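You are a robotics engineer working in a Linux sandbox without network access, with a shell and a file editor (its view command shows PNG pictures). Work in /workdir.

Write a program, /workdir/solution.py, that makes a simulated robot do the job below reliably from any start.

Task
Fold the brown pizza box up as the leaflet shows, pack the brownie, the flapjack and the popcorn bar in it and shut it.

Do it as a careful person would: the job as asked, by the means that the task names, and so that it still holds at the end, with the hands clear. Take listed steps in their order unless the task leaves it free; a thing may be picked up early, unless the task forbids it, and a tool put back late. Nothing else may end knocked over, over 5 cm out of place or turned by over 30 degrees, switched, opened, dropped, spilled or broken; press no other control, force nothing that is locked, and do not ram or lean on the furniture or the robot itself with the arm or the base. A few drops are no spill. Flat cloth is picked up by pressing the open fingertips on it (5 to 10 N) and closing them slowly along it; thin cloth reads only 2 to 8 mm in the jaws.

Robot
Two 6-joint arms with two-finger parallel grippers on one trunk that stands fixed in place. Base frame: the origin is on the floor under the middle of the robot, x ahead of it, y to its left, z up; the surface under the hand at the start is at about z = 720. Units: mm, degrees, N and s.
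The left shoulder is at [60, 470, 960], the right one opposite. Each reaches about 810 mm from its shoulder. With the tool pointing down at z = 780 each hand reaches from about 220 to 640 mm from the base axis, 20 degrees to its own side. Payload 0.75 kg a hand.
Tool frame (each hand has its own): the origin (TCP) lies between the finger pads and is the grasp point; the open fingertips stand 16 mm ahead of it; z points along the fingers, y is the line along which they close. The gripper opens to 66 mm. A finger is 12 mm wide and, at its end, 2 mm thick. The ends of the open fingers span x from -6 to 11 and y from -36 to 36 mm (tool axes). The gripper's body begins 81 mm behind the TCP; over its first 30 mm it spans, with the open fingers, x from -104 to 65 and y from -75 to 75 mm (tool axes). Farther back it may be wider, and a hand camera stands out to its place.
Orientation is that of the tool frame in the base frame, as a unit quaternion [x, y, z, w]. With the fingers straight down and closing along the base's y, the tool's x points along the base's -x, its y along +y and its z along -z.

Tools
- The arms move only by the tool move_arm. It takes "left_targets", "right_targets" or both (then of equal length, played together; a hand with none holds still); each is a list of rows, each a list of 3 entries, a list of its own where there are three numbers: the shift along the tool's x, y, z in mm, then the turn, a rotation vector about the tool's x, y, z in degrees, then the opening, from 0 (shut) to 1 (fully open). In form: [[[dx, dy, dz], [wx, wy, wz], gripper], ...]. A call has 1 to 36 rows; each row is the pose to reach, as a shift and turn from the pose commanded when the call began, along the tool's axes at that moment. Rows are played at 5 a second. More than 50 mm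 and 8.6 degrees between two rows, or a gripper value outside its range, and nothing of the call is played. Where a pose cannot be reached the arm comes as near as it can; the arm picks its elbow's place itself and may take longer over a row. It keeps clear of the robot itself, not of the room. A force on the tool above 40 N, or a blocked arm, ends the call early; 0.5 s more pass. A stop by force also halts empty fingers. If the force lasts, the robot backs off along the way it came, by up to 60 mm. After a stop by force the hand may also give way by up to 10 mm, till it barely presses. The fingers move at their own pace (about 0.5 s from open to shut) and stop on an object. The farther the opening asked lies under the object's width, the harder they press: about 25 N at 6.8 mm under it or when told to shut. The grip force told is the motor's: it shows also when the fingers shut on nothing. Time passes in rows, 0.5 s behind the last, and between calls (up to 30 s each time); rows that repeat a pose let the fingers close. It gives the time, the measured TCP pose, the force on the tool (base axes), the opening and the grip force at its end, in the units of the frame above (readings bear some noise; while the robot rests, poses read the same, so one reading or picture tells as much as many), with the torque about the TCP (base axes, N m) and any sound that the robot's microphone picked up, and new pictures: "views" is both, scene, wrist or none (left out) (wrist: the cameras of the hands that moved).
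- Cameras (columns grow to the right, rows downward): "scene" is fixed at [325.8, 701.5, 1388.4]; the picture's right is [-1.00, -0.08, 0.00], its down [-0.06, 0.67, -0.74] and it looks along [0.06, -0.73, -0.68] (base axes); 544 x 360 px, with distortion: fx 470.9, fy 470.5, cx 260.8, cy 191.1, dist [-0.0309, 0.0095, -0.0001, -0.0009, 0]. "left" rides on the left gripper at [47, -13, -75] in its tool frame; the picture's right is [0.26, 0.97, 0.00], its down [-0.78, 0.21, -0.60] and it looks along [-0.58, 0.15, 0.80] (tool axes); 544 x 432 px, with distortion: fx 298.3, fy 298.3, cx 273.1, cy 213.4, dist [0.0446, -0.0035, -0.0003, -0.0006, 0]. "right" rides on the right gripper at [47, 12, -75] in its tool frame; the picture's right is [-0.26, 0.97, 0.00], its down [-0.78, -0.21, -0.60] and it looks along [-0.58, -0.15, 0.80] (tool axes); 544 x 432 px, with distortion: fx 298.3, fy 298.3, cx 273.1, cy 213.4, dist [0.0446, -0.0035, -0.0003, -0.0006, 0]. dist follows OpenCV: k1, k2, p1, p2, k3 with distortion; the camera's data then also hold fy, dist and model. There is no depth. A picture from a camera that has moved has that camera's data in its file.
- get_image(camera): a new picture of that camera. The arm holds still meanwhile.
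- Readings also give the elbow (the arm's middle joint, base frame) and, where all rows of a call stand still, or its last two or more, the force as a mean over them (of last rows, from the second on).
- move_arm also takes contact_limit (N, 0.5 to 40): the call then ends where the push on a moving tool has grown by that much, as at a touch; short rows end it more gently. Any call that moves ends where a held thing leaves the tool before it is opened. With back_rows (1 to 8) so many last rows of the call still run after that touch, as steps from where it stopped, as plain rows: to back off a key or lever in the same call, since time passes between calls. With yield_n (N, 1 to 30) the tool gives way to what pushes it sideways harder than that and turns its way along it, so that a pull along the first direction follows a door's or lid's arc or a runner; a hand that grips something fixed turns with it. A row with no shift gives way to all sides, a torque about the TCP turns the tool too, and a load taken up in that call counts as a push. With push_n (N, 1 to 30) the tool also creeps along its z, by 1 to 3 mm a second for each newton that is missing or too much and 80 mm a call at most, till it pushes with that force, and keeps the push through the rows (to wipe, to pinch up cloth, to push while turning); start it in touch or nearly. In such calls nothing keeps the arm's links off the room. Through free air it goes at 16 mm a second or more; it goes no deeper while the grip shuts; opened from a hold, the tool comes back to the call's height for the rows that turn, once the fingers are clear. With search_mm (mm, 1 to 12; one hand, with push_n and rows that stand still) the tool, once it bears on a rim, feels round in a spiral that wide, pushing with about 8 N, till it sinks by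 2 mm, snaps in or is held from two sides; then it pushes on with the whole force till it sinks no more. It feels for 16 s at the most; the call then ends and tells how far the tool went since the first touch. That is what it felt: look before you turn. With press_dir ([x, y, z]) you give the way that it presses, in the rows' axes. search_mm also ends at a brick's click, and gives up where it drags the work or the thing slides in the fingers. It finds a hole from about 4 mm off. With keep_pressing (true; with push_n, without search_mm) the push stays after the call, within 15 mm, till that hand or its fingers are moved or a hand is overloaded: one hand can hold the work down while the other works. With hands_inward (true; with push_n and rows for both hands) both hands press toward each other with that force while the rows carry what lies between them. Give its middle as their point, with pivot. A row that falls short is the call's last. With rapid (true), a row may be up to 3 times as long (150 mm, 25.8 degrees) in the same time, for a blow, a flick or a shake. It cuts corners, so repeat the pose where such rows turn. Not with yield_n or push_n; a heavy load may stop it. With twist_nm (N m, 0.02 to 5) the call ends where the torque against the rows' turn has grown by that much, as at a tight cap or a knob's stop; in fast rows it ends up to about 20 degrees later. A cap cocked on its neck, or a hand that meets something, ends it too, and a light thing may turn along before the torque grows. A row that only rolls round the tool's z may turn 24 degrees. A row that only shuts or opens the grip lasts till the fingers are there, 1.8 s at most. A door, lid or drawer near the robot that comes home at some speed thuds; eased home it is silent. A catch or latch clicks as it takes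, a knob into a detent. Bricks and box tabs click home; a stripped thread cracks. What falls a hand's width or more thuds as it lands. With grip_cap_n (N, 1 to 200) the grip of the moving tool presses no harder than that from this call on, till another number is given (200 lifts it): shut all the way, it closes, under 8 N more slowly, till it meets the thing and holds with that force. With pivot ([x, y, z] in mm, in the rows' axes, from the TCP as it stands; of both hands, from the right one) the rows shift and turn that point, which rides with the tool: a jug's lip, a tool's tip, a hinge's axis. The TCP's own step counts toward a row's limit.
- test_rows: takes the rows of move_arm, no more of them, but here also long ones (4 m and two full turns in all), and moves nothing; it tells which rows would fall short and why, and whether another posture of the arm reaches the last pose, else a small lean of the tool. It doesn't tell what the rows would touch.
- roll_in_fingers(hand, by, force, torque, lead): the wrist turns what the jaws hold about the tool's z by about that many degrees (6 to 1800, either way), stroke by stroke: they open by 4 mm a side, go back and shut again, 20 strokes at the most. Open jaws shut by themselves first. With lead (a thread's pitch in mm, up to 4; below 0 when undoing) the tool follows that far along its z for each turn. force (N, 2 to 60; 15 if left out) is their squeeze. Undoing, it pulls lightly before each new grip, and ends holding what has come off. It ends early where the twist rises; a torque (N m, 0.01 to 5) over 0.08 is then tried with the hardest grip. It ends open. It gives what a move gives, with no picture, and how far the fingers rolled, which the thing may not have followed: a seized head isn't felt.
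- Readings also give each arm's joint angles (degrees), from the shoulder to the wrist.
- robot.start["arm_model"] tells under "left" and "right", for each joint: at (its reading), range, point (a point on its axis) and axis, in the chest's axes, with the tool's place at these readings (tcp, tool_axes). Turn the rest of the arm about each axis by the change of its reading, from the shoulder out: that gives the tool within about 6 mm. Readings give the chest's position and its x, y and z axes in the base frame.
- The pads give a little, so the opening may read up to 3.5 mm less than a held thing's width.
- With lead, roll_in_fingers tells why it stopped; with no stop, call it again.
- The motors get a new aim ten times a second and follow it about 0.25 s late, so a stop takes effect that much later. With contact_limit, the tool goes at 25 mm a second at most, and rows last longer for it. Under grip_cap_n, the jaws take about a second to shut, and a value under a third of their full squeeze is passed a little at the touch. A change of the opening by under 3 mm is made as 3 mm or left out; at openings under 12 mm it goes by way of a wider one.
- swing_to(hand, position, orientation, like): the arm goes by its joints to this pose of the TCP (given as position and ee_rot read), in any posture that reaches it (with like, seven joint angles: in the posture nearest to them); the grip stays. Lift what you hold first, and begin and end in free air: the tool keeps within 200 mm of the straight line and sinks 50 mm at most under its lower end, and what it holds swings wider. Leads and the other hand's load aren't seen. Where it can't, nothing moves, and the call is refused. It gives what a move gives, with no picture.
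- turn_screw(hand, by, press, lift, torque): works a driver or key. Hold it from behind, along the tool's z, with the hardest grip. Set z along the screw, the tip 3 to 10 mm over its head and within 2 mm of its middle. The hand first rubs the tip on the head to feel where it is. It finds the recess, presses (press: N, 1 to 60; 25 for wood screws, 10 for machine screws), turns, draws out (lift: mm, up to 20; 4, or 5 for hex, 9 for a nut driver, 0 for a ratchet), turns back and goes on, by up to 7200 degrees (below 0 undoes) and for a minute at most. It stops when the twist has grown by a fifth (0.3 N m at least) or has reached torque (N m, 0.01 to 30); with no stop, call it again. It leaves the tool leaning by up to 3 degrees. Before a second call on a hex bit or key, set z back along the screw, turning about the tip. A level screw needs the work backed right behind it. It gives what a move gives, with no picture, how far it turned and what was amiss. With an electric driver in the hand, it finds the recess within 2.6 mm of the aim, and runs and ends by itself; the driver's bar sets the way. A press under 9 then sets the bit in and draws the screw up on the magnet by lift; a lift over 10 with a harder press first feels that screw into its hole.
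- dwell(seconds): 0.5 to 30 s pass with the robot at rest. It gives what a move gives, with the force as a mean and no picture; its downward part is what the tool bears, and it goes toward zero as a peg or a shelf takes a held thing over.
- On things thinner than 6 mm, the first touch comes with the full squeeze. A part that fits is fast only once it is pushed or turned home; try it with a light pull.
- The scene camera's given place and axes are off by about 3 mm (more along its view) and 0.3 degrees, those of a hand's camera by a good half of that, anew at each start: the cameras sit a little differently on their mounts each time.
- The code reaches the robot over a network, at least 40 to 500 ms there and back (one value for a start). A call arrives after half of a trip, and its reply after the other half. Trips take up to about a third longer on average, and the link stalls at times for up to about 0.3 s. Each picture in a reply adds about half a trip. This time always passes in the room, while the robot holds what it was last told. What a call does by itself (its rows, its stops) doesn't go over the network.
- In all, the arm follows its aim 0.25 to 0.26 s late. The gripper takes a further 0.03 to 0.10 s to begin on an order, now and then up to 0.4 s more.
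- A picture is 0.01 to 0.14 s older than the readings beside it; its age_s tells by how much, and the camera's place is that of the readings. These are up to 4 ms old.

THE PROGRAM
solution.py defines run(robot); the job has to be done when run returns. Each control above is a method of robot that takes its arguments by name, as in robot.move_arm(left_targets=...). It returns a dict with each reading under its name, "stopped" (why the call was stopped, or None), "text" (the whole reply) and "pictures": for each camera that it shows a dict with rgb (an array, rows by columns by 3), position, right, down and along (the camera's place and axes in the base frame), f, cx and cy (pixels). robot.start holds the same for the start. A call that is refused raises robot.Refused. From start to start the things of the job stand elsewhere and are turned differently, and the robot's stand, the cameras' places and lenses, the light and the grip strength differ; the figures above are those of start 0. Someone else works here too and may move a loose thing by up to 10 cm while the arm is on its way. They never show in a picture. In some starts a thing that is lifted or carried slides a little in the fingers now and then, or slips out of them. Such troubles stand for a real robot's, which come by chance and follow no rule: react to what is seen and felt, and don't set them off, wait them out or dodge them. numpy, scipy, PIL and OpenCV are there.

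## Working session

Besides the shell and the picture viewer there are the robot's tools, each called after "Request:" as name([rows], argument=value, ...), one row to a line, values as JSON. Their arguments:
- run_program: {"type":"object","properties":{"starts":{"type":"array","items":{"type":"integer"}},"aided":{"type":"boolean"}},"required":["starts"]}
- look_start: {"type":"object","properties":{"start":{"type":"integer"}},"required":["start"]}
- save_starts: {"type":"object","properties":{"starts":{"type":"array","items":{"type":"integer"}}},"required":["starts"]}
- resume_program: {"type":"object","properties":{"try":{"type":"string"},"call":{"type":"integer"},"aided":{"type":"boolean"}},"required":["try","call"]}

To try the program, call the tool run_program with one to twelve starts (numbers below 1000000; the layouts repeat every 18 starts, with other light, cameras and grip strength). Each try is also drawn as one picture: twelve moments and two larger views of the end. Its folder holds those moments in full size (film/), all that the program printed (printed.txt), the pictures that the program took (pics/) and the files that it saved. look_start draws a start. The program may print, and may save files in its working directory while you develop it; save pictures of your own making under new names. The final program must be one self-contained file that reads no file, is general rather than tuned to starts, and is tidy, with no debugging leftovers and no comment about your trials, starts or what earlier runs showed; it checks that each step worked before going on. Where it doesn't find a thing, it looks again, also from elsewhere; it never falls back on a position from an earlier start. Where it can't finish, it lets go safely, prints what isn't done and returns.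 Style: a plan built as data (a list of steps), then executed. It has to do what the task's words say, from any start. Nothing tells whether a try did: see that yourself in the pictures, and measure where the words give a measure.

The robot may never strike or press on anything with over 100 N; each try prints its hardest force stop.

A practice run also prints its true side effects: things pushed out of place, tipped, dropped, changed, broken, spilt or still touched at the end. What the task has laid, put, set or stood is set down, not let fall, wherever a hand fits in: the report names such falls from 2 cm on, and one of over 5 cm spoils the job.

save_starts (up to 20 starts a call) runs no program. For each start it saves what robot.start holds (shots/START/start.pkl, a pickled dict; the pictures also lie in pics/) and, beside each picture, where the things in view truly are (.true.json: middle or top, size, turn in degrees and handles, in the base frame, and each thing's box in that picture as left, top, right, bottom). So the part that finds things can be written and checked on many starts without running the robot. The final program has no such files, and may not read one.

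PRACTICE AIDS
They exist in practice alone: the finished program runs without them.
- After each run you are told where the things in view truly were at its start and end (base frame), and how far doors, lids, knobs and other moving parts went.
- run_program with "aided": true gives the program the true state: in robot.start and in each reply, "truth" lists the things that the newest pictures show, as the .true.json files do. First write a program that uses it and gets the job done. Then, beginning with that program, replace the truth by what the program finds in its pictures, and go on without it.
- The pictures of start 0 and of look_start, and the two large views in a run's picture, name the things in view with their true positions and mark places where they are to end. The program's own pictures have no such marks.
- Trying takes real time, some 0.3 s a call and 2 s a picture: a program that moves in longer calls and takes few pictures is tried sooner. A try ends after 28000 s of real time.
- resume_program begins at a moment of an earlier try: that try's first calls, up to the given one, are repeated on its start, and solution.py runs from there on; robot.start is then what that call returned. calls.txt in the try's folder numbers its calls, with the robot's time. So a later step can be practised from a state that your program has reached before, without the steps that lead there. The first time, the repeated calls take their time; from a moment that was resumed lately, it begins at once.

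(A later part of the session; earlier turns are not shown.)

```bash
cd /workdir; cat src/p9_job.py; cat dev/aided.py dev/hook.py dev/tail.py dev/mk.py dev/oracle.py
```

```text
# ------------------------------------------------------------------ the job

BEST_PLACE = vec(375, -50, 182)


class Job:
    """Carries out manoeuvres: chooses how, brings the box and the hands into place, and looks."""

    def __init__(self, robot):
        self.rig, self.room, self.bars, self.release = Rig(robot), None, {}, {}

    @property
    def box(self):
        return self.rig.tracker.box

    def obstacles(self, box, taking_bar=False):
        """The points that the whole arm keeps clear of, and those that the fingers may touch."""
        bars = [fill(bar.top, 12) for bar in self.bars.values()]
        return np.vstack([self.room.points] + bars * (not taking_bar)), np.vstack([box_points(box)] + bars * taking_bar)

    def choose(self, manoeuvre, box, enough=1.0, least=0.5, other=()):
        """The first way with enough ease, else the easiest."""
        obstacles, best = self.obstacles(box, manoeuvre.away > 0), None
        for number, (hand, how) in enumerate(manoeuvre.choices(box)):
            if manoeuvre.failed.count(number) > 1:
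                continue
            poses, hold = manoeuvre.poses(box, *how), None
            ease = self.room.ease(self.rig.arms[hand], poses, *obstacles, other, least)
            holder = manoeuvre.holder(other_hand(hand))
            if ease > least and holder:
                swept = np.vstack([arm_points(hand, pose) for pose in some(poses)])
                hold = self.choose(holder, box, enough, least, swept)
                ease = min(ease, hold.ease) if hold else least
            if ease > least:
                best, least = Way(number, ease, hand, how, hold), ease
                if ease >= enough:
                    break
        return best

    def leeway(self, manoeuvre, places):
        """For each place of the box, the most degrees that a way of doing it leaves to the joints' limits."""
        box, best = self.box, {}
        turns = np.array([turn(Z, yaw - box.yaw) for yaw in places[:, 2]])
        solid, card = self.obstacles(box, manoeuvre.away > 0)
        origins = np.c_[places[:, :2], np.full(len(places), TABLE_Z)]
        for hand, how in manoeuvre.choices(box):
            poses = manoeuvre.poses(box, *how)
            away, poses = poses[:manoeuvre.away], some(poses[manoeuvre.away:])
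            if (not away or self.room.ease(self.rig.arms[hand], away, solid, card) > 0.5) and all(
                    clearance(hand, pose, card, fingers=False) > 4 for pose in poses):
                leeway = self.rig.arms[hand].leeway(
                    [Pose(origins + turns @ (pose.pos - box.origin), turns @ pose.rot, 0) for pose in poses])
                best[hand] = np.maximum(leeway, best.get(hand, 0))
        for hand, holder in ((hand, manoeuvre.holder(other_hand(hand))) for hand in best):
            if holder:
                best[hand] = np.minimum(best[hand], self.leeway(holder, places))
        return np.max([np.zeros(len(places)), *best.values()], 0)

    def places_for(self, manoeuvre, sides):
        """Places of the box at which the manoeuvre may be possible, the most promising first."""
        box, weights = self.box, (1.3, 1, 3)
        yaws = range(152, 213, 6) if sides else [box.yaw]
        places = np.array(list(product(np.arange(self.room.least_x, 500, 12), range(-270, 51, 20), yaws)))
        leeway = np.minimum(self.leeway(manoeuvre, places),
                            self.leeway(Clamp(HANDS, sides) if sides else Drag([]), places))
        gaps = self.room.gaps(box, places)
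        costs = (np.linalg.norm((places - BEST_PLACE) * weights, axis=1) + 12 * np.maximum(12 - leeway, 0)
                 + 0.2 * np.linalg.norm((places - box.state[:3]) * weights, axis=1) + 6 * np.maximum(25 - gaps, 0))
        costs[(leeway < 4) | (gaps < 10)] = np.inf
        while costs.min() < np.inf:
            best = costs.argmin()
            yield places[best]
            costs += np.maximum(45 - np.linalg.norm((places - places[best]) * weights, axis=1), 0)
            costs[best] = np.inf

    def mover_to(self, place, sides):
        """The manoeuvre that slides the box there past other things, or None."""
        box = self.box
        least_gap = min(self.room.gaps(box, [box.state[:3]])[0] - 3, 8)
        for bow in ((0, 0, 0), (0, -25, 0), (-25, 0, 0), (-35, -50, 0)):
            stops = [(box.state[:3] + place) / 2 + bow, place]
            mover = Carry(sides, stops) if sides else Drag(stops)
            if (self.room.gaps(box, [stage.state[:3] for stage in slide(box, stops)]).min() > least_gap
                    and self.choose(mover, box)):
                return mover
        return None

    def make_room(self, manoeuvre):
        """Slides the box to a good place at which the manoeuvre can be done."""
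        sides, best, ease = [side for side in ("far side", "near side") if self.box[side] > 60], None, 0.6
        for place in islice(self.places_for(manoeuvre, sides), 60):
            mover = self.mover_to(place, sides)
            way = mover and self.choose(manoeuvre, slide(self.box, [place])[-1], 0.9, ease)
            if way:
                best, ease = mover, way.ease
                if ease >= 0.9:
                    break
        if best:
            self.attempt(best)
        return bool(best)

    def astray(self):
        """Whether the box has crept too near the table's edge or other things."""
        return self.box.origin[0] < self.room.least_x - 10 or self.room.gaps(self.box, [self.box.state[:3]])[0] < 4

    def travel(self, hand, goal):
        """Takes a hand through free air, parking the other if that is in the way."""
        other = self.rig.arms[other_hand(hand)]
        fixed = np.vstack(self.obstacles(self.box))
        points = np.vstack([fixed, arm_points(other.hand, other.pose)])
        clear = clearance(hand, goal, arm_points(other.hand, other.pose)) > 12
        way = route(self.rig.arms[hand], goal, points) if clear else None
        if way is None:
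            aside = route(other, parked(other.hand), np.vstack([fixed, arm_points(hand, self.rig.arms[hand].pose)]))
            way = route(self.rig.arms[hand], goal, np.vstack([fixed, arm_points(other.hand, parked(other.hand))]))
            if not (aside and way):
                raise Trouble(f"the {hand} hand finds no free way")
            self.rig.move({other.hand: aside}, free=True)
        self.rig.move({hand: way}, free=True, grip_cap_n=200)

    def visit(self, hand, target, height, toward):
        way = self.choose(Look(hand, target, height, toward), self.box)
        if way:
            self.travel(hand, Look(hand, target, height, toward).poses(self.box, *way.how)[0])
        return bool(way)

    def attempt(self, manoeuvre):
        way = self.choose(manoeuvre, self.box)
        if not manoeuvre.stops and (way is None or self.astray()) and self.make_room(manoeuvre):
            return
        if way is None:
            raise Trouble("there is no room for it")
        other = other_hand(way.hand)
        holder, poses = manoeuvre.holder(other), manoeuvre.poses(self.box, *way.how)
        if way.hold:
            self.travel(other, holder.poses(self.box, *way.hold.how)[0])
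        elif min(clearance(way.hand, pose, arm_points(other, self.rig.arms[other].pose)) for pose in poses) < 40:
            self.travel(other, parked(other))
        self.travel(way.hand, poses[0])
        self.look(HANDS if way.hold else [way.hand], {}, slid=3)
        if np.linalg.norm(manoeuvre.poses(self.box, *way.how)[1].pos - poses[1].pos) > 10:
            return
        angles, failed = self.box.state[3:], manoeuvre.failed
        manoeuvre.failed += (way.number,)
        if way.hold:
            holder.perform(self, other, way.hold.how)
        manoeuvre.perform(self, way.hand, way.how)
        if max(self.box.state[3:] - angles) > 3:
            manoeuvre.failed = failed

    def finish(self, hand, way, ranges):
        """Withdraws both hands and sees where the box is and where, within these ranges, its hinges are."""
        self.rig.move({hand: way}, pace=14, free=True)
        release, self.release = self.release, {}
        if release:
            self.rig.move(release, pace=20, free=True)
        self.look([hand, *release], ranges, slid=20)

    def let_go(self):
        """Stops pressing, frees what the jaws hold and lifts both hands clear."""
        self.release = {}
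        for hand, arm in sorted(self.rig.arms.items(), key=lambda item: item[1].pose.push.any()):
            width = self.rig.measured(hand).opening
            loose = arm.pose.but(opening=min(width + 10 * (width > 1), FULL_OPEN), push=(0, 0, 0))
            up = raised(hand, loose, 130)
            self.rig.move({hand: [loose] * 3 + [up, up.but(opening=FULL_OPEN)]}, pace=12, grip_cap_n=200)
            self.rig.settle(hand)

    def carry_out(self, manoeuvre):
        for _ in range(manoeuvre.tries):
            if manoeuvre.done(self):
                return True
            try:
                self.attempt(manoeuvre)
            except Trouble:
                self.let_go()
                self.look(HANDS, {}, slid=30)
        return manoeuvre.done(self)


PLAN = [
    ("lift the far side's edge", Crease(["far side"], 12)),
    ("fold the far side up", Side("far side", 85.5, 151)),
    ("lift the near side's edge", Crease(["near side"], 12)),
    ("fold the near side up", Side("near side", 85.5, 149)),
    ("fold the far back ear in", Ear("far back ear", 86, 169)),
    ("fold the near back ear in", Ear("near back ear", 86, 169)),
    ("fold the far front ear in", Ear("far front ear", 81, 159)),
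    ("fold the near front ear in", Ear("near front ear", 81, 160)),
    ("lift the front's edge", Crease(["top", "inner"], 10)),
    ("fold the front up, over and down", Lock()),
    ("fold the far wing in", Crease(["far wing"], 89)),
    ("fold the near wing in", Crease(["near wing"], 89)),
    ("fold the flap in", Crease(["flap"], 96)),
    ("lift the lid's edge", Prise()),
    ("fold the back wall up", Lid(26, [(14, 10), (84, 12)])),
    ("pack the brownie", Pack("brownie", 56)),
    ("pack the flapjack", Pack("flapjack", 7)),
    ("pack the popcorn bar", Pack("popcorn bar", -41)),
    ("shut the lid", Lid(174, [(14, 10), (86, 14), (88, 60), (90, 90)])),
]

# ---- aided stand-ins for vision
def DUMP(**d):
    with open('looks.pkl','ab') as f: pickle.dump(d,f)
def aided_look(job,cameras,ranges,slid):
    rec,tr=job.rig.robot,job.rig.tracker; n0=rec.n; pri=tr.state.copy(),tr.spread.copy(); base=rec.last_full
    vs=job.rig.views(*cameras,*(['scene'] if ranges and SCENE else []))
    vs=[v for v in vs if v.name in HANDS]
    b=tr.box.folded(rec.ang); st=b.state.copy(); tru=rec.box+job.bias
    if slid>5 and np.linalg.norm((st[:3]-tru)*(1,1,2))>2: st[:3]=tru
    tr.expect(Box(st),np.r_[min(slid,4),min(slid,4),min(slid,4)/4,[3*(p.name in ranges)+1*(abs(b[p.name])>1) for p in PANELS[1:]]]); tr.refine(vs)
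    sup=tr.support(vs,tr.box); LOG('     ',EST(tr),'sup %.2f/%d'%(sup.mean(),len(sup)))
    if sup.mean()>.6: job.bias+=.4*(tr.box.state[:3]-rec.box-job.bias)
    DUMP(base=base,calls=list(range(n0+1,rec.n+1)),cameras=cameras,ranges=ranges,slid=slid,prior=pri,post=(tr.state.copy(),tr.spread.copy()),ang=dict(rec.ang),box=rec.box,mounts=tr.mounts,tag=Rec.tag,things=copy.deepcopy(rec.things),bias=job.bias.copy(),arms={h:(a.droop,a.most_force) for h,a in job.rig.arms.items()})
    tr.state[tr.BOX]=tr.box.folded(rec.ang).state
    for n in BAR_NAMES:
        if n in rec.things: t=rec.things[n]; job.bars[n]=Bar(vec(*t['centre'])-12*Z+np.r_[job.bias[:2],0],t['yaw'])
def aided_room(job,flat):
    T=job.rig.robot.things; S=[]
    t=LEAF[int(np.argmin([np.linalg.norm(flat.state[:3]-l) for l in LAY]))]; t=T.get('leaflet',dict(centre=t,yaw=t[2])); S.append(fill(vec(*t['centre'][:2],720)+np.array([(-210,-86,0),(210,-86,0),(210,96,265),(-210,96,265)])@turn(Z,t['yaw']).T,15))
    t=T.get('small baking tray') or T['flapjack']; S.append(fill(vec(*t['centre'][:2],720)+np.array([(-80,-110,0),(80,-110,0),(80,110,0),(-80,110,0)])@turn(Z,t['yaw']).T,12))
    job.room=Room(S,flat); LOG('room',*flat.state[:3],[(n,T[n]['centre'],T[n]['yaw']) for n in T if n[:4] in('leaf','smal')])
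def aided_survey(job):
    rig=job.rig; tr=rig.tracker; job.bias=np.zeros(3)
    for h,p in(('left',vec(340,230,950)),('right',vec(330,-150,960))):
        a=rig.arms[h]; c=a.command=(p,hand_rot(90,15,0)); rig.settle(h); a.restart(rig.reply,66); a.command=c
    v,_=rig.views('right','left'); best=[]
    for c in blank_candidates(v):
        t=copy.deepcopy(tr); t.expect(Box(np.r_[c,np.zeros(14)]),[5,5,2]); t.refine([v],unknown_place=True); best.append((t.support([v],t.box).sum(),t))
    tr.__dict__.update(max(best,key=lambda b:b[0])[1].__dict__); LOG([b[0] for b in best],EST(tr))
    aided_room(job,job.box)
    for h,p,height,toward in(('right',(0,130,0),170,-60),('right',(0,40,0),130,80),('right',(-20,120,0),90,10),('left',(0,-90,0),160,-90),('left',(0,-110,0),110,-10),('left',(0,-120,0),80,-140)):
        if job.visit(h,job.box.to_base(p),height,toward): job.look([h],{},0.1)
Job.look=aided_look; SCENE=True
_attempt=Job.attempt
def attempt_logged(job,m):
    t=time.process_time(); n=job.rig.robot.n; before=dict(job.rig.robot.ang)
    if isinstance(m,Crease):
        if not hasattr(m,'place'): k=int(time.time()*1e4)%len(m.knacks); m.knacks=m.knacks[k:]+m.knacks[:k]
        m.place='k%d'%m.KNACKS.index(m.knacks[0]) if m.angle(job.box)<2.5 else 'kk' if m.angle(job.box)<8 else ''
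    try: _attempt(job,m)
    except Trouble as e:
        OUT(n,'!',e)
        if 'no room' in str(e): raise KeyError('no room')
        raise
    r=job.rig.robot
    OUT(f'{n}-{r.n}',type(m).__name__,r.box,' '.join(f'{ABB(k)}={a:.0f}' for k,a in r.ang.items() if abs(a-before.get(k,0))>1.5),getattr(m,'place',''),[job.box.to_box(b.origin).round().tolist() for b in job.bars.values()] if isinstance(m,Pack) else '')
Job.attempt=attempt_logged
def OUT(*a):
    LOG('==',*a)
    with open('out.txt','a') as f: print(*a,file=f)
LEAF={0:(692,-143,-100),1:(647,-164,-80.5),2:(612,20,-98),3:(691,-131,-91),4:(650,-235,-85),5:(620,-257,-96),6:(609,-11,-82),7:(596,-35,-93),8:(632,-166,-88),9:(691,-17,-102),10:(742,-149,-98),11:(704,-103,-92),12:(693,-146,-80),13:(610,-179,-96),14:(645,-212,-88),15:(649,-148,-82),16:(738,-227,-88),17:(707,-334,-86)}
LAY=[(369,-119,195),(275,-86,198),(298,-31,176),(330,-104,158),(357,-246,194),(291,-183,200),(306,-83,207),(298,31,148),(327,-141,154),(382,-154,170),(418,-117,167),(345,-84,170),(366,-72,198),(370,-101,181),(326,-134,191),(306,-102,187),(494,-207,172),(374,-255,196)]; BY={}; WATCHES={}; GOON=()
def run(robot):
    rec=Rec(robot); job=Job(rec); rec.rig=job.rig; Rec.tag='survey'
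    if RESUME:
        d=pickle.loads(RESUME); tr=job.rig.tracker; tr.state,tr.spread=d['post']; tr.mounts=d['mounts']; job.bias=d['bias']; rec.things={**d['things'],**rec.things}; rec.ang={**d['ang'],**rec.ang}; rec.box=d['box']
        for h,a in job.rig.arms.items(): a.restart(robot.start,66); a.droop=d['arms'][h][0]; a.rows([a.pose]); job.rig.settle(h)
        aided_room(job,Box(np.r_[d['flat'],np.zeros(14)])); job.look(HANDS,{},20)
    else: aided_survey(job)
    lay=int(np.argmin([np.linalg.norm(rec.box-l) for l in LAY])) if not RESUME else -1
    for i in BY.get(lay,range(*STEPS)):
        globals()['WATCH']=WATCHES.get(i)
        Rec.tag=f's{i}'; OUT(f'STEP {i} at call {rec.n} t{job.rig.reply["time"]:.0f}')
        if not job.carry_out(PLAN[i][1]): OUT('FAILED',i); print('FAILED',i)
        else: continue
        if i not in GOON: break

# ---- development recorder
import pickle, time, copy, traceback
np.set_printoptions(precision=1, suppress=True, linewidth=200)
def LOG(*a):
    with open('log.txt','a') as f: print(*a,file=f)
SH={'front wall':'front','wall top':'top','inner wall':'inner','back wall':'back','lid':'lid','lid flap':'flap','right side':'near side','right front ear':'near front ear','right back ear':'near back ear','right lid wing':'near wing','left side':'far side','left front ear':'far front ear','left back ear':'far back ear','left lid wing':'far wing'}
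def ABB(n): return ''.join(w[0] for w in n.split()).upper() if ' ' in n else n
class Rec:
    tag=''; watch=None
    def __init__(s,robot):
        s.r=robot; s.start=robot.start; s.Refused=robot.Refused; s.n=0; s.rig=None; s.ang={}; s.box=None; s.things={}; s.last_full=0; s.note('start',robot.start,{})
    def note(s,name,r,k):
        o=''
        if 'left_position' in r: s.last_full=s.n
        for t in r.get('pictures') and r.get('truth') or []: s.things[t['name']]=t
        if r.get('pictures') and r.get('truth'):
            T={t['name'][16:]:t for t in r['truth'] if t['name'].startswith('brown p')}
            if '' in T: o=f"TRUE {T['']['centre']} {T['']['yaw']%360} t{T['']['tilt']} "; s.box=vec(*T['']['centre'][:2],T['']['yaw']%360)
            for n,t in T.items():
                if n in SH: s.ang[SH[n]]=t['now']
            o+=' '.join(f"{ABB(SH[n])}={t['now']:.0f}" for n,t in T.items() if n in SH and abs(t['now'])>.6)
        e=''; want={}
        for h in HANDS:
            if h+'_targets' in k and s.rig:
                a=s.rig.arms[h]; B=s.rig.tracker.box.axes; want[h]=(a.command,a.joints,a.sense,a.droop.copy(),a.pose.push)
                m=a.measured(r); tz=vec(*[min((m.pos+m.rot@vec(x,sg*m.opening/2,z))[2]-720 for x,z in((-1.6,16.3),(8,16.9))) for sg in(-1,1)])
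                if tz.max()<8: e+=f"z{tz} "
                e+=f"{h[0]}{len(k[h+'_targets'])}: e{(a.measured(r).pos-a.pose.pos)@B} F{(vec(*r[h+'_wrist_force'])@B).round()} T{(vec(*r[h+'_torque'])@m.rot)[0]:.2f} g{r[h+'_grip_width']}/{r[h+'_gripper_force']} "
        extra=[l for l in r.get('text','').split('\n') if l and not l.startswith(('left_','right_','chest','time','left joints','right joints','taken','stops so'))]
        LOG(s.n,f"t{r.get('time',0):.0f}",Rec.tag,name[:3],e,o,('!! '+str(extra)[:200]) if r.get('stopped') or extra else '')
        d=dict(r,tag=Rec.tag,n=s.n,want=want,pictures={c:dict(p,rgb=None) for c,p in r.get('pictures',{}).items()},track=(s.rig.tracker.state.copy(),s.rig.tracker.spread.astype('f4'),s.rig.tracker.mounts) if s.rig else None)
        with open('log.pkl','ab') as f: pickle.dump(d,f)
        for c,p in r.get('pictures',{}).items(): cv2.imwrite(f'{c}_{s.n:03d}_{Rec.tag.replace(" ","")}.jpg',p['rgb'][...,::-1],[1,98,cv2.IMWRITE_JPEG_SAMPLING_FACTOR,cv2.IMWRITE_JPEG_SAMPLING_FACTOR_444])
    def __getattr__(s,name):
        def call(**k):
            if name=='move_arm' and Rec.watch: k['views']=Rec.watch
            r=getattr(s.r,name)(**k); s.n+=1; s.note(name,r,k); return r
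        return call
def EST(tr): b=tr.box; return f"EST {b.state[:3]} "+' '.join(f"{ABB(p.name)}={b[p.name]:.0f}" for p in PANELS[1:] if abs(b[p.name])>.6)
_reaches=Arm.reaches
def reaches_logged(self,pose):
    ok=_reaches(self,pose)
    if not ok: Arm.last_miss=(Rec.tag,self.hand,np.degrees(self.readings_for(pose)))
    return ok
Arm.reaches=reaches_logged

_move=Rig.move; WATCH=None
def move_watched(self,paths,**k):
    global MOST_ROWS
    if WATCH and not k.get('free') and (max(map(len,paths.values()))>4 or Rec.tag=='s9' and 'left' in paths): MOST_ROWS,Rec.watch=WATCH
    try: return _move(self,paths,**k)
    finally: MOST_ROWS,Rec.watch=36,None
Rig.move=move_watched
_run=run
def run(robot):
    try: _run(robot)
    except Exception as e: LOG('EXC',traceback.format_exc()[-600:],getattr(Arm,'last_miss','')); print('EXC',str(e)[:80],getattr(Arm,'last_miss',''))
# mk.py aided FROM TO [RUN CALL]  : builds solution.py
import sys,glob,pickle,os
A=sys.argv[1:]; src=''.join(open(f).read() for f in sorted(glob.glob('/workdir/src/p*.py'))); res=None; extra=''
if len(A)>3:
    exec(open('/workdir/tmp/base.py').read()); d=rundir(A[3]); L=[l for l in loadall(d+'/looks.pkl') if l['base']<=int(A[4])][-1]
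    L['flat']=list(map(float,[l for l in open(d+'/log.txt') if l.startswith('room')][0].split()[1:4])); L.pop('prior'); res=pickle.dumps(L); print('resume from look at',L['base'],L['tag'])
    extra='_V=View\nclass View(_V):\n    def __init__(s,n,r):\n        if n in r.get("pictures",{}): _V.__init__(s,n,r)\ndef measure_mount(v): pass\n'
src+=f'\nRESUME={res!r}\nSTEPS=({A[1]},{A[2]})\n'+extra+''.join(open(f'/workdir/dev/{n}.py').read() for n in('hook',A[0],'tail'))
src+='\n'+os.environ.get('X','')+'\n'
open('/workdir/solution.py','w').write(src); compile(src,'s','exec')
NOISE=float(os.environ.get('NOISE',.7))
def measure_mount(v): return None
class View:
    def __init__(s,*a): pass
def oracle_look(job,*a,**k):
    s=job.sim; b=s.box(); n=s.rng.normal(size=Box.SIZE)*np.r_[NOISE,NOISE,.15,(abs(b.state[3:])>3)*1.2]; job.rig.tracker.state[:Box.SIZE]=b.state+n
    job.bars={n:Bar(p-12*Z,y) for n,(p,y) in zip(BARN,s.bars())}
Job.look=oracle_look
def oracle_survey(job):
    s=job.sim; job.look()
    for h in HANDS: job.rig.tracker.state[Tracker.PART[h]]=s.rng.normal(size=6)*vec(.06,.04,.06,.15,.15,.3)
    for a in job.rig.arms.values(): a.droop*=0
    leaf=vec(*s.leaf[:2],720)+np.array([(-210,-86,0),(210,-86,0),(210,96,265),(-210,96,265)])@turn(Z,s.leaf[2]).T
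    tray=vec(*s.tray[:2],720)+np.array([(-80,-110,0),(80,-110,0),(80,110,0),(-80,110,0)])@turn(Z,s.tray[2]).T
    job.room=Room([fill(leaf,15),fill(tray,12)],s.flat)
_mv=Rig.move
def mv_logged(self,paths,*a,**k):
    try: return _mv(self,paths,*a,**k)
    except Trouble as e:
        if 'reach' in str(e): raise Trouble(str(e)+str([(i,np.degrees(self.arms[h].readings_for(p))) for h in paths for i,p in enumerate(paths[h]) if not self.arms[h].reaches(p)][:2]))
        raise
Rig.move=mv_logged
def why(job,m,box,n=12):
    solid,card=job.obstacles(box,m.away>0)
    for hand,how in list(m.choices(box))[:n]:
        P=m.poses(box,*how); a=job.rig.arms[hand]; q=np.degrees([a.readings_for(p) for p in P]); d=np.minimum(q-np.degrees(JOINT_LOW),np.degrees(JOINT_HIGH)-q); H=m.holder(other_hand(hand)); h=H and job.choose(H,box,9,-9,np.vstack([arm_points(hand,p) for p in some(P)]))
        print(hand,[x for x in how if np.ndim(x)==0],f'lee {a.leeway(P):.0f} q{d.min(0).argmin()+1}@{d.min(1).argmin()}/{len(P)} solid {min(clearance(hand,p,solid) for p in some(P)):.0f} card {min(clearance(hand,p,card,False) for p in some(P)):.0f} table {min((BODY_POINTS@p.rot[2]).min()+p.pos[2]-720 for p in P):.0f} y {min(p.pos[1] for p in P)-job.room.last_y:.0f} hold',h and round(h.ease,2))
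```

```bash
cd /workdir; cat src/p7_fold.py
```

```text
# -------------------------------------------------------------- manoeuvres

def rest_angle(bent):
    """The angle that a crease springs back to."""
    return max(0.6 * (bent - 14), 0)


Way = namedtuple("Way", "number ease hand how hold")
OWN_SIDE = {"left": -90, "right": 90}


def between(keys, step):
    """Rows of angles that lead from key to key, by at most this step."""
    keys = np.array(keys, float)
    return np.vstack([keys[0]] + [np.linspace(a, b, int(np.ceil(abs(b - a).max() / step)) + 1)[1:]
                                  for a, b in zip(keys, keys[1:])])


def slide(box, stops):
    """The box on its way from place (x, y, yaw) to place."""
    return [Box(np.r_[stage / (1, 1, 6), box.state[3:]])
            for stage in between(np.array([box.state[:3], *stops]) * (1, 1, 6), 22)]


def letting_go(hand, pose):
    loose = pose.but(push=(0, 0, 0))
    up = raised(hand, loose.but(opening=30), 105)
    return [loose, loose.but(2 * Z), loose.but(2 * Z, opening=30), up, up.but(opening=FULL_OPEN)]


def other_hand(hand):
    return HANDS[hand == "left"]


class Manoeuvre:
    """A piece of work for one hand, which can be done in several ways.

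    choices() lists the ways, best first; poses() gives the poses of one of them, beginning with the
    one from which the hand looks. All but the first `away` of them go with the box.
    """
    tries, away, failed, stops = 9, 0, (), ()

    def holder(self, hand):
        """How this other hand holds the box meanwhile, if it has to."""
        return None


class Pin(Manoeuvre):
    """Shut fingers pin the bottom to the table."""

    def __init__(self, hand, places):
        self.hand, self.places = hand, places

    def choices(self, box):
        away, card = OWN_SIDE[self.hand], box_points(box)
        for place, lean, off, closing in product(self.places, (20, 34), (0, 35, -35), (90, -90, 0, 180)):
            how = vec(*place, CARD), hand_rot(away + off + closing, lean, away + off)
            if clearance(self.hand, Pose.at(box, *how, 0), card[card[:, 2] > TABLE_Z + 15]) > 2:
                yield self.hand, how

    def poses(self, box, place, rot):
        down = Pose.at(box, place, rot, 0)
        return [down.but(92 * Z, opening=FULL_OPEN), down.but(17 * Z), down, down.but(push=-18 * Z)]

    def perform(self, job, hand, how):
        _, above, *down = self.poses(job.box, *how)
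        job.rig.move({hand: [above]}, pace=15, free=True)
        job.rig.move({hand: down}, pace=6)
        job.release = {hand: [down[0], raised(hand, down[0], 105).but(opening=FULL_OPEN)]}


class Clamp(Manoeuvre):
    """The fingers take a standing side by its rim, and lean it out so that its ears clear the floor."""
    LEANING = 81.0

    def __init__(self, hands, sides):
        self.hands, self.sides = hands, sides

    def choices(self, box):
        for lean, v, hand, side, closing in product((15, 30, 42), (50, 15), self.hands, self.sides, (0, 180)):
            yield hand, (side, v * sin(OWN_SIDE[hand]), hand_rot(closing, lean, OWN_SIDE[hand]))

    def grip(self, box, side, v, rot):
        sign = np.sign(PANELS[INDEX[side]].corners[0, 0])
        return Pose.at(box, box.on_panel(side, sign * (SIDE_U + 35), v), turn(Y, sign * (86 - box[side])) @ rot, 0)

    def poses(self, box, side, *how):
        grip, leaning, upright = (self.grip(box.folded({side: angle}), side, *how)
                                  for angle in (box[side], min(box[side], self.LEANING), 93))
        return [grip.but(65 * Z, opening=FULL_OPEN), grip.but(opening=36), grip, grip.but(push=-10 * Z),
                leaning.but(push=-10 * Z), Pose(upright.pos, grip.rot, 0, -10 * Z)]

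    def perform(self, job, hand, how):
        _, around, *way, upright = self.poses(job.box, *how)
        job.rig.move({hand: [around]}, pace=15, free=True)
        job.rig.move({hand: way}, pace=12)
        job.release = {hand: [upright] * 2 + letting_go(hand, upright)}


class Carry(Clamp):
    """Slides the box over the table by a standing side."""

    def __init__(self, sides, stops):
        super().__init__(HANDS[::-1], sides)
        self.stops = stops

    def poses(self, box, *how):
        return super().poses(box, *how)[:3] + [self.grip(stage, *how).but(Z) for stage in slide(box, self.stops)]

    def perform(self, job, hand, how):
        _, around, *way = self.poses(job.box, *how)
        job.rig.move({hand: [around]}, pace=15, free=True)
        job.rig.move({hand: way}, pace=12, carrying=True)
        job.rig.tracker.expect(slide(job.box, self.stops)[-1], [0])
        job.finish(hand, letting_go(hand, way[-1]), {})


class Look(Manoeuvre):
    """Aims a hand's camera at a point, about along a bearing, with the fingertips at a given height."""

    def __init__(self, hand, target, height, toward):
        self.hand, self.target, self.height, self.toward = hand, target, height, toward

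    def choices(self, box):
        home = bearing(SHOULDER[self.hand] - self.target)
        for lean, off in product((0, 20, 35), (0, 30, -30, 60, -60, 100, -100)):
            yield self.hand, (hand_rot(self.toward + off + 90, lean, home),)

    def poses(self, box, rot):
        sight = rot @ (-0.5, 0, 1)
        return [Pose(self.target + sight * self.height / sight[2] - rot @ TIP, rot, FULL_OPEN)]


class Drag(Manoeuvre):
    """Both open fingertips press on the bottom and slide the box over the table."""
    PRESS = 13.0

    def __init__(self, stops):
        self.stops = stops

    def choices(self, box):
        for lean, hand, v, off, closing in product((0, 22), HANDS[::-1], (0, 40, -40), (0, 35, -35), (90, -90)):
            yield hand, (v, hand_rot(OWN_SIDE[hand] + off + closing, lean, OWN_SIDE[hand] + off))

    def poses(self, box, v, rot):
        return ([Pose.at(box, vec(0, v, 90), rot, FULL_OPEN)]
                + [Pose.at(stage, vec(0, v, CARD), rot, FULL_OPEN) for stage in slide(box, self.stops)])

    def perform(self, job, hand, how):
        _, *way = self.poses(job.box, *how)
        job.rig.move({hand: [way[0].but(12 * Z)]}, pace=15, free=True)
        job.rig.move({hand: [way[0], way[0].but(push=-self.PRESS * Z)]}, pace=6, hold=1)
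        job.rig.move({hand: [b.but(push=self.PRESS * (0.4 * unit(b.pos - a.pos) - Z)) for a, b in zip(way, way[1:])]},
                     pace=10)
        job.rig.tracker.expect(slide(job.box, self.stops)[-1], [0])
        job.finish(hand, [way[-1].but(push=-self.PRESS * Z), way[-1], raised(hand, way[-1], 150)], {})


class Crease(Manoeuvre):
    """One fingertip pins the card behind a crease. The hand rolls about it and closes, so that the
    other finger takes the panel's edge up and over. Each stroke leaves the panel standing higher."""
    tries, TILT, ROLL, PRESS, FLAT = 22, 2.5, 35.0, 20.0, 8.0

    def __init__(self, hinges, wanted):
        self.hinges, self.wanted = hinges, wanted
        first, last = (PANELS[INDEX[hinges[k]]] for k in (0, -1))
        self.out = -first.outward[-1]
        reach = (last.corners - first.corners[0]) @ self.out
        self.width = reach.max()
        self.middle = last.corners[reach > self.width - 1].mean(0) - self.width * self.out + CARD / 2 * Z

    def angle(self, box):
        return sum(box[name] for name in self.hinges)

    def done(self, job):
        return self.angle(job.box) >= self.wanted

    def stroke(self, start):
        """How far behind the crease the pin stands, and the panel's angle, the roll and the opening in turn."""
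        flat, start = start < self.FLAT, start if start > 4 else 0
        behind = FULL_OPEN - (4.5 if self.width > 45 else 6) - self.width * (cos(start) + 0.03 * sin(start))
        behind, roll, stages = min(behind, self.width + 10), -self.TILT, []
        end = 120 if start < 52 else 172 if start < 80 else 179
        for angle in start + np.r_[0, 0.9, 1.8, 3, 4.8, 7, 10, np.linspace(13, end - start, int(end - start) // 6)]:
            along, outward = vec(cos(angle), sin(angle)), vec(sin(angle), -cos(angle))
            edge = vec(behind, -CARD / 2) + CARD / 2 * outward + self.width * along
            if not stages:
                depth = edge @ (-sin(roll), cos(roll)) if start < 45 else 14
            if not stages or angle < 84 + max(roll for _, roll, _ in stages):
                if stages and angle - roll > 55 and depth > 10:
                    depth -= 0.55 * (angle - stages[-1][0])
                roll = np.clip(bearing(edge) - np.degrees(np.arcsin(depth / np.linalg.norm(edge))), roll, self.ROLL)
                opening, depth = edge @ (cos(roll), sin(roll)), edge @ (-sin(roll), cos(roll))
                stages.append((angle, roll, opening - 0.1 * depth))
                if roll >= self.ROLL - 3 * flat and angle - roll < 47:
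                    break
            else:
                tip = edge - depth * along
                stages.append((angle, bearing(tip), np.linalg.norm(tip)))
        return behind, stages

    def choices(self, box):
        for along, hand, flip in product((0, 20, -20, 40, -40), HANDS[::-1], (1, -1)):
            if len(self.hinges) == 1 or abs(along) <= 20:
                yield hand, (along, flip)

    def pose(self, box, how, behind, roll, opening):
        along, flip = how
        sideways = np.cross(Z, self.out)
        rot = turn(sideways, -roll) @ np.column_stack([flip * sideways, flip * self.out, -Z])
        pin = self.middle + along * sideways - behind * self.out
        return Pose.at(box, pin + opening / 2 * flip * rot[:, 1], rot, opening)

    def poses(self, box, *how):
        behind, stages = self.stroke(self.angle(box))
        down = self.pose(box, how, behind, -self.TILT, FULL_OPEN)
        return ([down.but(Z * (35 + self.width * sin(min(self.angle(box), 90)))), down]
                + [self.pose(box, how, behind, roll, opening) for _, roll, opening in stages[6:]])

    def perform(self, job, hand, how):
        box, rig, start = job.box, job.rig, self.angle(job.box)
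        behind, stages = self.stroke(start)
        down, out = self.poses(box, *how)[1], box.axes @ self.out
        toward = unit((SHOULDER[hand] - down.pos)[:2]) @ out[:2]
        wedging, slack = max(toward, 0) / self.ROLL, max(-toward, 0) * (start < 45)

        def pressed(angle, roll, opening, squeeze):
            """An arm presses harder of itself while it stretches, and less while it draws in."""
            inward = np.interp(angle, (25, 60, 140, 170), (0, 4, 5, 0)) if start >= self.FLAT else 6 - 2 * slack
            return self.pose(box, how, behind, roll, opening).but(
                0, max(opening - squeeze, 0), (11 * wedging * roll - 10 * slack - self.PRESS) * Z - inward * out)

        rig.move({hand: [down.but(12 * Z)]}, pace=15, free=True)
        rig.move({hand: [down, down.but(push=-self.PRESS * Z)]}, pace=6, hold=1)
        squeeze = FULL_OPEN if start < self.FLAT else 12 if start < 45 else 4
        closing = [down.but(0, max(stages[0][2] - squeeze, 0), -(self.PRESS + 3 * slack) * Z)] * 2
        if start < 45:
            rig.move({hand: closing + [pressed(*stage, squeeze) for stage in stages[:4]]}, grip_cap_n=6)
        if self.FLAT <= start < 45:
            squeeze = np.clip(stages[3][2] - rig.measured(hand).opening + 3, 1, 9)
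        rig.move({hand: [pressed(*stage, squeeze) for stage in stages[3 * (start < 45):]]},
                 pace=6, hold=20 * (start > 75 or len(self.hinges) > 1), grip_cap_n=8.5 if start < self.FLAT else 12)
        width = rig.measured(hand).opening
        behind -= (stages[-1][2] - width) / 2
        back = [(roll, opening + 4) for angle, roll, opening in stages[::-2] if angle > 121] or [(stages[-1][1], width)]
        back = [self.pose(box, how, behind, *stage).but(push=8 * (wedging * stage[0] - 1) * Z)
                for stage in between(back + [(back[-1][0] - 5, FULL_OPEN)], 9)]
        rig.arms[hand].pose.opening = back[0].opening = width + 4
        most = max(start, rest_angle(stages[-1][0])) + (45 if start < self.FLAT else 20)
        job.finish(hand, back + [back[-1].but(45 * Z, push=(0, 0, 0)), down.but(110 * Z)],
                   {name: (box[name] - 6, most) for name in self.hinges})


class Sweep(Manoeuvre):
    """A finger takes a panel round its crease, well past the angle that it is to keep."""

    def __init__(self, name, wanted, bend):
        self.name, self.wanted, self.bend = name, wanted, bend
        self.side, self.signs = PANELS[INDEX[name]].parent, np.sign(PANELS[INDEX[name]].corners[0, :2])

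    def done(self, job):
        return job.box[self.name] >= self.wanted

    def perform(self, job, hand, how):
        start = job.box[self.name]
        above, *way = self.poses(job.box, *how)
        job.rig.move({hand: [above.but(opening=way[0].opening)] * 2 + way[:1]}, pace=15, free=True)
        self.overbend(job.rig, hand, way, start)
        back = [pose.but(push=(0, 0, 0)) for pose in way[:-9:-1]]
        up = raised(hand, back[-1], 90)
        job.finish(hand, back + [up, raised(hand, up.but(opening=FULL_OPEN), 130)], {self.name: (start - 6, 105)})


class Side(Sweep):
    """The outer finger of the open hand lifts a side by its raised edge and pulls it over."""

    def holder(self, hand):
        return Pin(hand, [(-u * self.signs[0], v * sin(OWN_SIDE[hand])) for u, v in ((20, 25), (40, 45), (20, 65))])

    def choices(self, box):
        for tilt, hand, lean, v, closing in product((10, 0), HANDS[::-1], (10, 25), (25, 50, 0), (180, 0)):
            rot = turn(Y, tilt * self.signs[0]) @ hand_rot(closing, lean, OWN_SIDE[hand])
            yield hand, (v * sin(OWN_SIDE[hand]), rot)

    def poses(self, box, v, rot):
        out, start, poses = self.signs[0] * X, box[self.name], []
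        finger = FULL_OPEN / 2 * rot[:, 1] * np.sign(rot[:, 1] @ out)
        for angle in np.linspace(start, self.bend + 3 * (start > 70), 15):
            along, inward = cos(angle) * out + sin(angle) * Z, cos(angle) * Z - sin(angle) * out
            edge = SIDE_U * out + vec(0, v, CARD / 2) + WALL * along - CARD / 2 * inward
            depth = np.interp(angle, (50, 90, 147), (np.clip(WALL * sin(start) - 3 - 0.1 * (angle - start), 5, 15), 15, 11))
            tip = edge - depth * (cos(max(angle, 76)) * out + sin(max(angle, 76)) * Z)
            push = np.interp(angle - start, (0, 15, 90), (0, 4, 7)) * inward - 2 * (angle < 50) * along
            poses.append(Pose.at(box, tip - finger, rot, FULL_OPEN, push - np.interp(angle, (125, 144), (0, 12)) * Z))
        before = poses[0].but(14 * box.axes @ out, push=(0, 0, 0))
        return [before.but(55 * Z), before] + poses

    def overbend(self, rig, hand, way, start):
        """The ears resist the last degrees, so the finger's height is corrected, and the crease given time."""
        rig.move({hand: way}, pace=8, hold=1)
        for rows in (3, 8, 30):
            lack = np.clip((rig.measured(hand).pos - way[-1].pos)[2], 0, 5)
            rig.move({hand: [way[-1].but(push=rig.arms[hand].pose.push - lack * Z)]}, hold=rows)


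class Ear(Sweep):
    """Shut fingers sweep an ear round until it nearly touches its side."""

    def holder(self, hand):
        return Clamp([hand], [self.side])

    def choices(self, box):
        hand = "left" if self.signs[1] < 0 else "right"
        for lean, off, closing in product((8, 20, 30), (0, 40, -40), (90, -90, 0, 180)):
            yield hand, (hand_rot(OWN_SIDE[hand] + off + closing, lean, OWN_SIDE[hand] + off),)

    def poses(self, box, rot):
        section = (block((-11, 13), (-12, 12), [-6]) - TIP) @ rot.T
        poses = []
        for angle in np.linspace(box[self.name] - 16, self.bend, 14):
            stage = box.folded({self.name: angle, self.side: min(box[self.side], Clamp.LEANING)})
            rim, face = (stage.on_panel(self.name, *self.signs * (134, EAR_V + 30), above) for above in (0, 1))
            inward = face - rim
            tip = rim + 22 * rot[:, 2]
            tip -= inward * (max((section @ inward).max(), 4) + (tip - rim) @ inward + CARD / 2)
            poses.append(Pose.at(box, tip, rot, 0, inward * 1.5 * bool(poses)))
        return [poses[0].but(60 * Z, opening=FULL_OPEN)] + poses

    def overbend(self, rig, hand, way, start):
        rig.move({hand: way}, pace=8, hold=25 if start > 65 else 5)


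class Lock(Manoeuvre):
    """One finger lifts the front and pushes the inner wall over and down, the other backs the front
    wall. They then take the double wall low down and close with a lift, so that the tabs pass over
    the floor and drop into their slots."""
    HINGES = ("front", "top", "inner")
    ARC = [(10, 32, 12), (45, 68, 14), (62, 70, 12), (76, 70, 12), (83, 84, 12), (87, 96, 22), (89, 96, 48)]
    TUCK = [(89, 96, 58, -7), (90, 80, 84, -2), (90, 68, 104, 3), (90, 68, 112, 5), (90, 90, 90, -7)]

    def holder(self, hand):
        return Pin(hand, [(u, 45) for u in (0, 35, -35)])

    def done(self, job):
        return sum(job.box[name] for name in self.HINGES) > 250

    def choices(self, box):
        for first_lean, pitch, u, flip in product((26, 10), (0, 12, -12), (0, 20, -20), (90, -90)):
            yield "left", (u, hand_rot(flip, pitch), first_lean)

    def pose(self, box, u, rot, angles, depth, lean):
        """The inner finger lies this deep on the inner wall, the outer one near the front wall."""
        stage, slope = box.folded(dict(zip(self.HINGES, angles))), sum(angles)
        face = max(slope, 80)
        tip = stage.on_panel("inner", u, INNER_EDGE, -CARD / 2) - depth * vec(0, -cos(face), sin(face))
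        across, inward = vec(0, cos(lean), sin(lean)), vec(0, sin(angles[0]), cos(angles[0]))
        backing = (tip - stage.on_panel("front", u, -WALL_V, -CARD / 2)) @ inward / (across @ inward)
        opening = min(backing + np.interp(angles[0], (50, 70), (20, 2)), np.interp(slope, (80, 135), (0, 60)))
        push = np.interp(slope, (50, 150, 210, 250), (3, 3, 5, 0)) * vec(0, sin(np.clip(slope, 80, 150)), cos(slope))
        return Pose.at(box, tip - (opening / 2 + 2 * (slope < 140)) * across, turn(X, lean) @ rot, opening, push)

    def poses(self, box, u, rot, first_lean):
        start = [box[name] for name in self.HINGES]
        depth = np.clip(box.on_panel("inner", u, INNER_EDGE)[2] - 4, 4, 16)
        poses = [self.pose(box, u, rot, angles, depth,
                           np.interp(angles.sum(), (80, 140, 175, 235), (first_lean, 42, 36, 0)))
                 for angles in between(np.maximum([start, *self.ARC], start), 7)]
        poses += [self.pose(box, u, rot, angles, 6, lean) for *angles, lean in self.TUCK]
        before = poses[0].but(-12 * box.axes[:, 1], push=(0, 0, 0))
        return [before.but(60 * Z, opening=FULL_OPEN), before] + poses

    def perform(self, job, hand, how):
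        rig = job.rig
        above, before, *way = self.poses(job.box, *how)
        low, *tuck, seat = way[-len(self.TUCK):]
        rig.move({hand: [above.but(opening=before.opening)] * 3 + [before]}, pace=15, free=True, grip_cap_n=200)
        clicks, arc = rig.clicks, way[:-len(self.TUCK)]
        for part in (arc[:-8], arc[-8:-6], arc[-6:-4], arc[-4:]):
            rig.move({hand: part}, pace=6)
            if rig.measured(hand).pos[2] > rig.arms[hand].pose.pos[2] + 13:
                break
        else:
            self.tuck(rig, hand, low, tuck)
            self.seat(rig, hand, tuck[-1], seat, job.box.axes[:, 1])
        latched, last = rig.clicks > clicks, rig.arms[hand].pose
        last = last.but(opening=max(last.opening, 22), push=(0, 0, 0))
        if latched:
            ridge = Pose.at(job.box, vec(how[0], 5.5 - WALL_V, WALL + CARD), how[1], 0)
            rig.move({hand: [last] * 2 + [ridge.but(16 * Z, 22)] + [ridge.but(16 * Z)] * 2}, pace=14)
            rig.move({hand: [ridge, ridge.but(push=-25 * Z)]}, pace=6, hold=4)
            last = ridge
        job.finish(hand, [last] * 2 + [raised(hand, last, 110), raised(hand, last.but(opening=FULL_OPEN), 140)],
                   {name: (89, 90) if latched else (0, 95) for name in self.HINGES})

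    @staticmethod
    def tuck(rig, hand, low, way):
        for _ in range(4):
            rig.move({hand: [low.but(push=-5 * Z)]}, pace=5, hold=2)
            lack = np.clip((rig.measured(hand).pos - low.pos)[2], -3, 9)
            rig.move({hand: [low.but(push=-(5 + lack) * Z)]}, hold=10)
            rig.move({hand: [pose.but(opening=max(pose.opening - 12, 0)) for pose in way]}, pace=2, hold=2)
            if rig.measured(hand).opening < 13:
                break

    @staticmethod
    def seat(rig, hand, tight, seated, backward):
        """Shut on the double wall, the hand rolls so that the inner finger works the tabs down till they click."""
        clicks = rig.clicks
        for push in (14, 24, 24, 28, 14, 28, 28, 28):
            rig.move({hand: [tight.but(0, 0, -4 * backward)] * 3 + [seated.but(0, 0, -4 * backward - push * Z)]},
                     pace=2, hold=push // 3)
            if rig.clicks > clicks:
                break
            rig.move({hand: [seated.but(opening=0), seated.but(opening=14), tight.but(-Z, 14)]}, pace=6)


class Prise(Manoeuvre):
    """The fingers take a standing wing lightly and bend the lid up, so that a finger can get under it."""
    ARC = [(7, 5), (14, 10), (24, 10), (34, 10), (44, 10)]

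    def holder(self, hand):
        return Pin(hand, [(u, v) for v, u in product((-20, -35), (0, 35, -35))])

    def done(self, job):
        return job.box.on_panel("lid", 0, FLAP_V)[2] >= 24

    def choices(self, box):
        for pitch, tilt, wing, flip in product((0, -12), (4, 14, -6), ("near wing", "far wing"), (0, 180)):
            yield "right", (wing, pitch, tilt, flip)

    def poses(self, box, wing, pitch, tilt, flip):
        sign = np.sign(PANELS[INDEX[wing]].corners[0, 0])
        way = [Pose.at(box, box.folded({"back": back, "lid": lid, wing: 99}).on_panel(wing, sign * (WING_U + 24), 265),
                       turn(X, pitch + (back + lid) / 2) @ turn(Y, -sign * tilt) @ hand_rot(flip), 0)
               for back, lid in [(box["back"], box["lid"])] * 2 + self.ARC]
        return [way[0].but(65 * Z, opening=FULL_OPEN), way[0].but(opening=30)] + way

    def perform(self, job, hand, how):
        _, around, *way = self.poses(job.box, *how)
        job.rig.move({hand: [around]}, pace=15, free=True)
        job.rig.move({hand: way}, pace=9, hold=15, carrying=True, grip_cap_n=8)
        job.rig.move({hand: way[:-5:-1]}, pace=12)
        loose = way[-4].but(opening=30)
        job.finish(hand, [loose] * 2 + [loose.but(-40 * loose.rot[:, 2]), loose.but(-80 * loose.rot[:, 2], FULL_OPEN)],
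                   {"back": (0, 30), "lid": (-2, 25)})


class Lid(Manoeuvre):
    """The outer finger of the open hand takes the lid's far edge along the arc of its two creases."""

    def __init__(self, wanted, arc):
        self.wanted, self.arc = wanted, arc

    def holder(self, hand):
        return Prise().holder(hand) if self.wanted < 90 else None

    def done(self, job):
        return job.box["back"] + job.box["lid"] >= self.wanted

    def choices(self, box):
        for tilt, pitch, u, flip in product((10, 20), (0, 15), (0, 25), (90, -90)):
            yield "right", (u, turn(X, -tilt) @ hand_rot(flip, pitch))

    def poses(self, box, u, rot):
        start = vec(box["back"], box["lid"])
        depth = min(box.on_panel("lid", u, FLAP_V)[2] - 5, 22)
        finger, poses = FULL_OPEN / 2 * rot[:, 1] * np.sign(rot[1, 1]), []
        for back, lid in between([start, *np.maximum(self.arc, np.minimum(start + 14, (80, 88)))], 4):
            slope = back + lid
            overlap = np.interp(slope, (45, 70), (3, 0))
            edge = box.folded({"back": back, "lid": lid}).on_panel("lid", u, FLAP_V + CARD / 2 - overlap, -CARD / 2)
            tip = edge - depth * turn(X, max(slope, 75))[:, 1]
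            push = turn(X, slope) @ (0, -overlap, np.interp(slope, (172, 180), (1, 9)))
            poses.append(Pose.at(box, tip - finger, rot, FULL_OPEN, push))
        before = poses[0].but(14 * box.axes @ turn(X, max(start.sum() - 90, 0))[:, 1], push=(0, 0, 0))
        return [before.but(55 * Z), before] + poses

    def perform(self, job, hand, how):
        _, before, *way = self.poses(job.box, *how)
        job.rig.move({hand: [before]}, pace=15, free=True)
        job.rig.move({hand: way}, pace=9, hold=5)
        back = [pose.but(push=(0, 0, 0)) for pose in way[:-min(len(way), 13):-2]]
        job.finish(hand, back + [back[-1].but(50 * Z)], {"back": (0, 92), "lid": (0, 95)})


class Pack(Manoeuvre):
    """Takes a bar gently by its long sides and sets it down across the box."""
    away = 2
    GRIP, OPEN, TIP_HEIGHT = 4.0, 58.0, 10.0

    def __init__(self, name, v):
        self.name, self.v, self.bar = name, v, None

    def done(self, job):
        self.bar = job.bars[self.name]
        return bool(np.all(abs(job.box.to_box(self.bar.corners) - (0, 3, 15)) < (76, 78, 20)))

    def choices(self, box):
        for slant, roll, pitch, hand, take, put in product((0, 12, -12, 22, -22), (0, 10, 18), (0, 15, -15, 25, -25),
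                                                           HANDS, (0, 180), (0, 180)):
            if roll == 0 or self.v > 0:
                yield hand, (hand_rot(90, pitch), turn(X, slant) @ turn(Z, take), turn(X, roll) @ turn(Z, put))

    def poses(self, box, rot, take, put):
        grasp = Pose.at(self.bar, self.TIP_HEIGHT * Z, take @ rot, self.OPEN)
        foot = vec(0, self.v, CARD + BAR[1] / 2 * abs(put[2, 1]))
        down = Pose.at(box, foot + self.TIP_HEIGHT * put[:, 2], put @ rot, 0)
        return [grasp.but(75 * Z, opening=FULL_OPEN), grasp, down.but(80 * Z), down]

    def perform(self, job, hand, how):
        rig = job.rig
        _, grasp, over, down = self.poses(job.box, *how)
        rig.move({hand: [grasp.but(25 * Z)]}, pace=15, free=True)
        rig.move({hand: [grasp]}, pace=8)
        rig.move({hand: [grasp.but(opening=0)]}, hold=5, grip_cap_n=self.GRIP)
        up = grasp.but(85 * Z, opening=0)
        rig.move({hand: [up] + rig.arms[hand].swing(up, over)}, pace=20, free=True, carrying=True)
        rig.move({hand: [down.but(25 * Z)]}, pace=15, free=True)
        rig.move({hand: [down, down.but(push=-1.5 * Z)]}, pace=6)
        loose = down.but(opening=BAR[1] + 6)
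        job.finish(hand, [loose] * 4 + [loose.but(-60 * loose.rot[:, 2]), over.but(40 * Z, opening=FULL_OPEN)], {})
```

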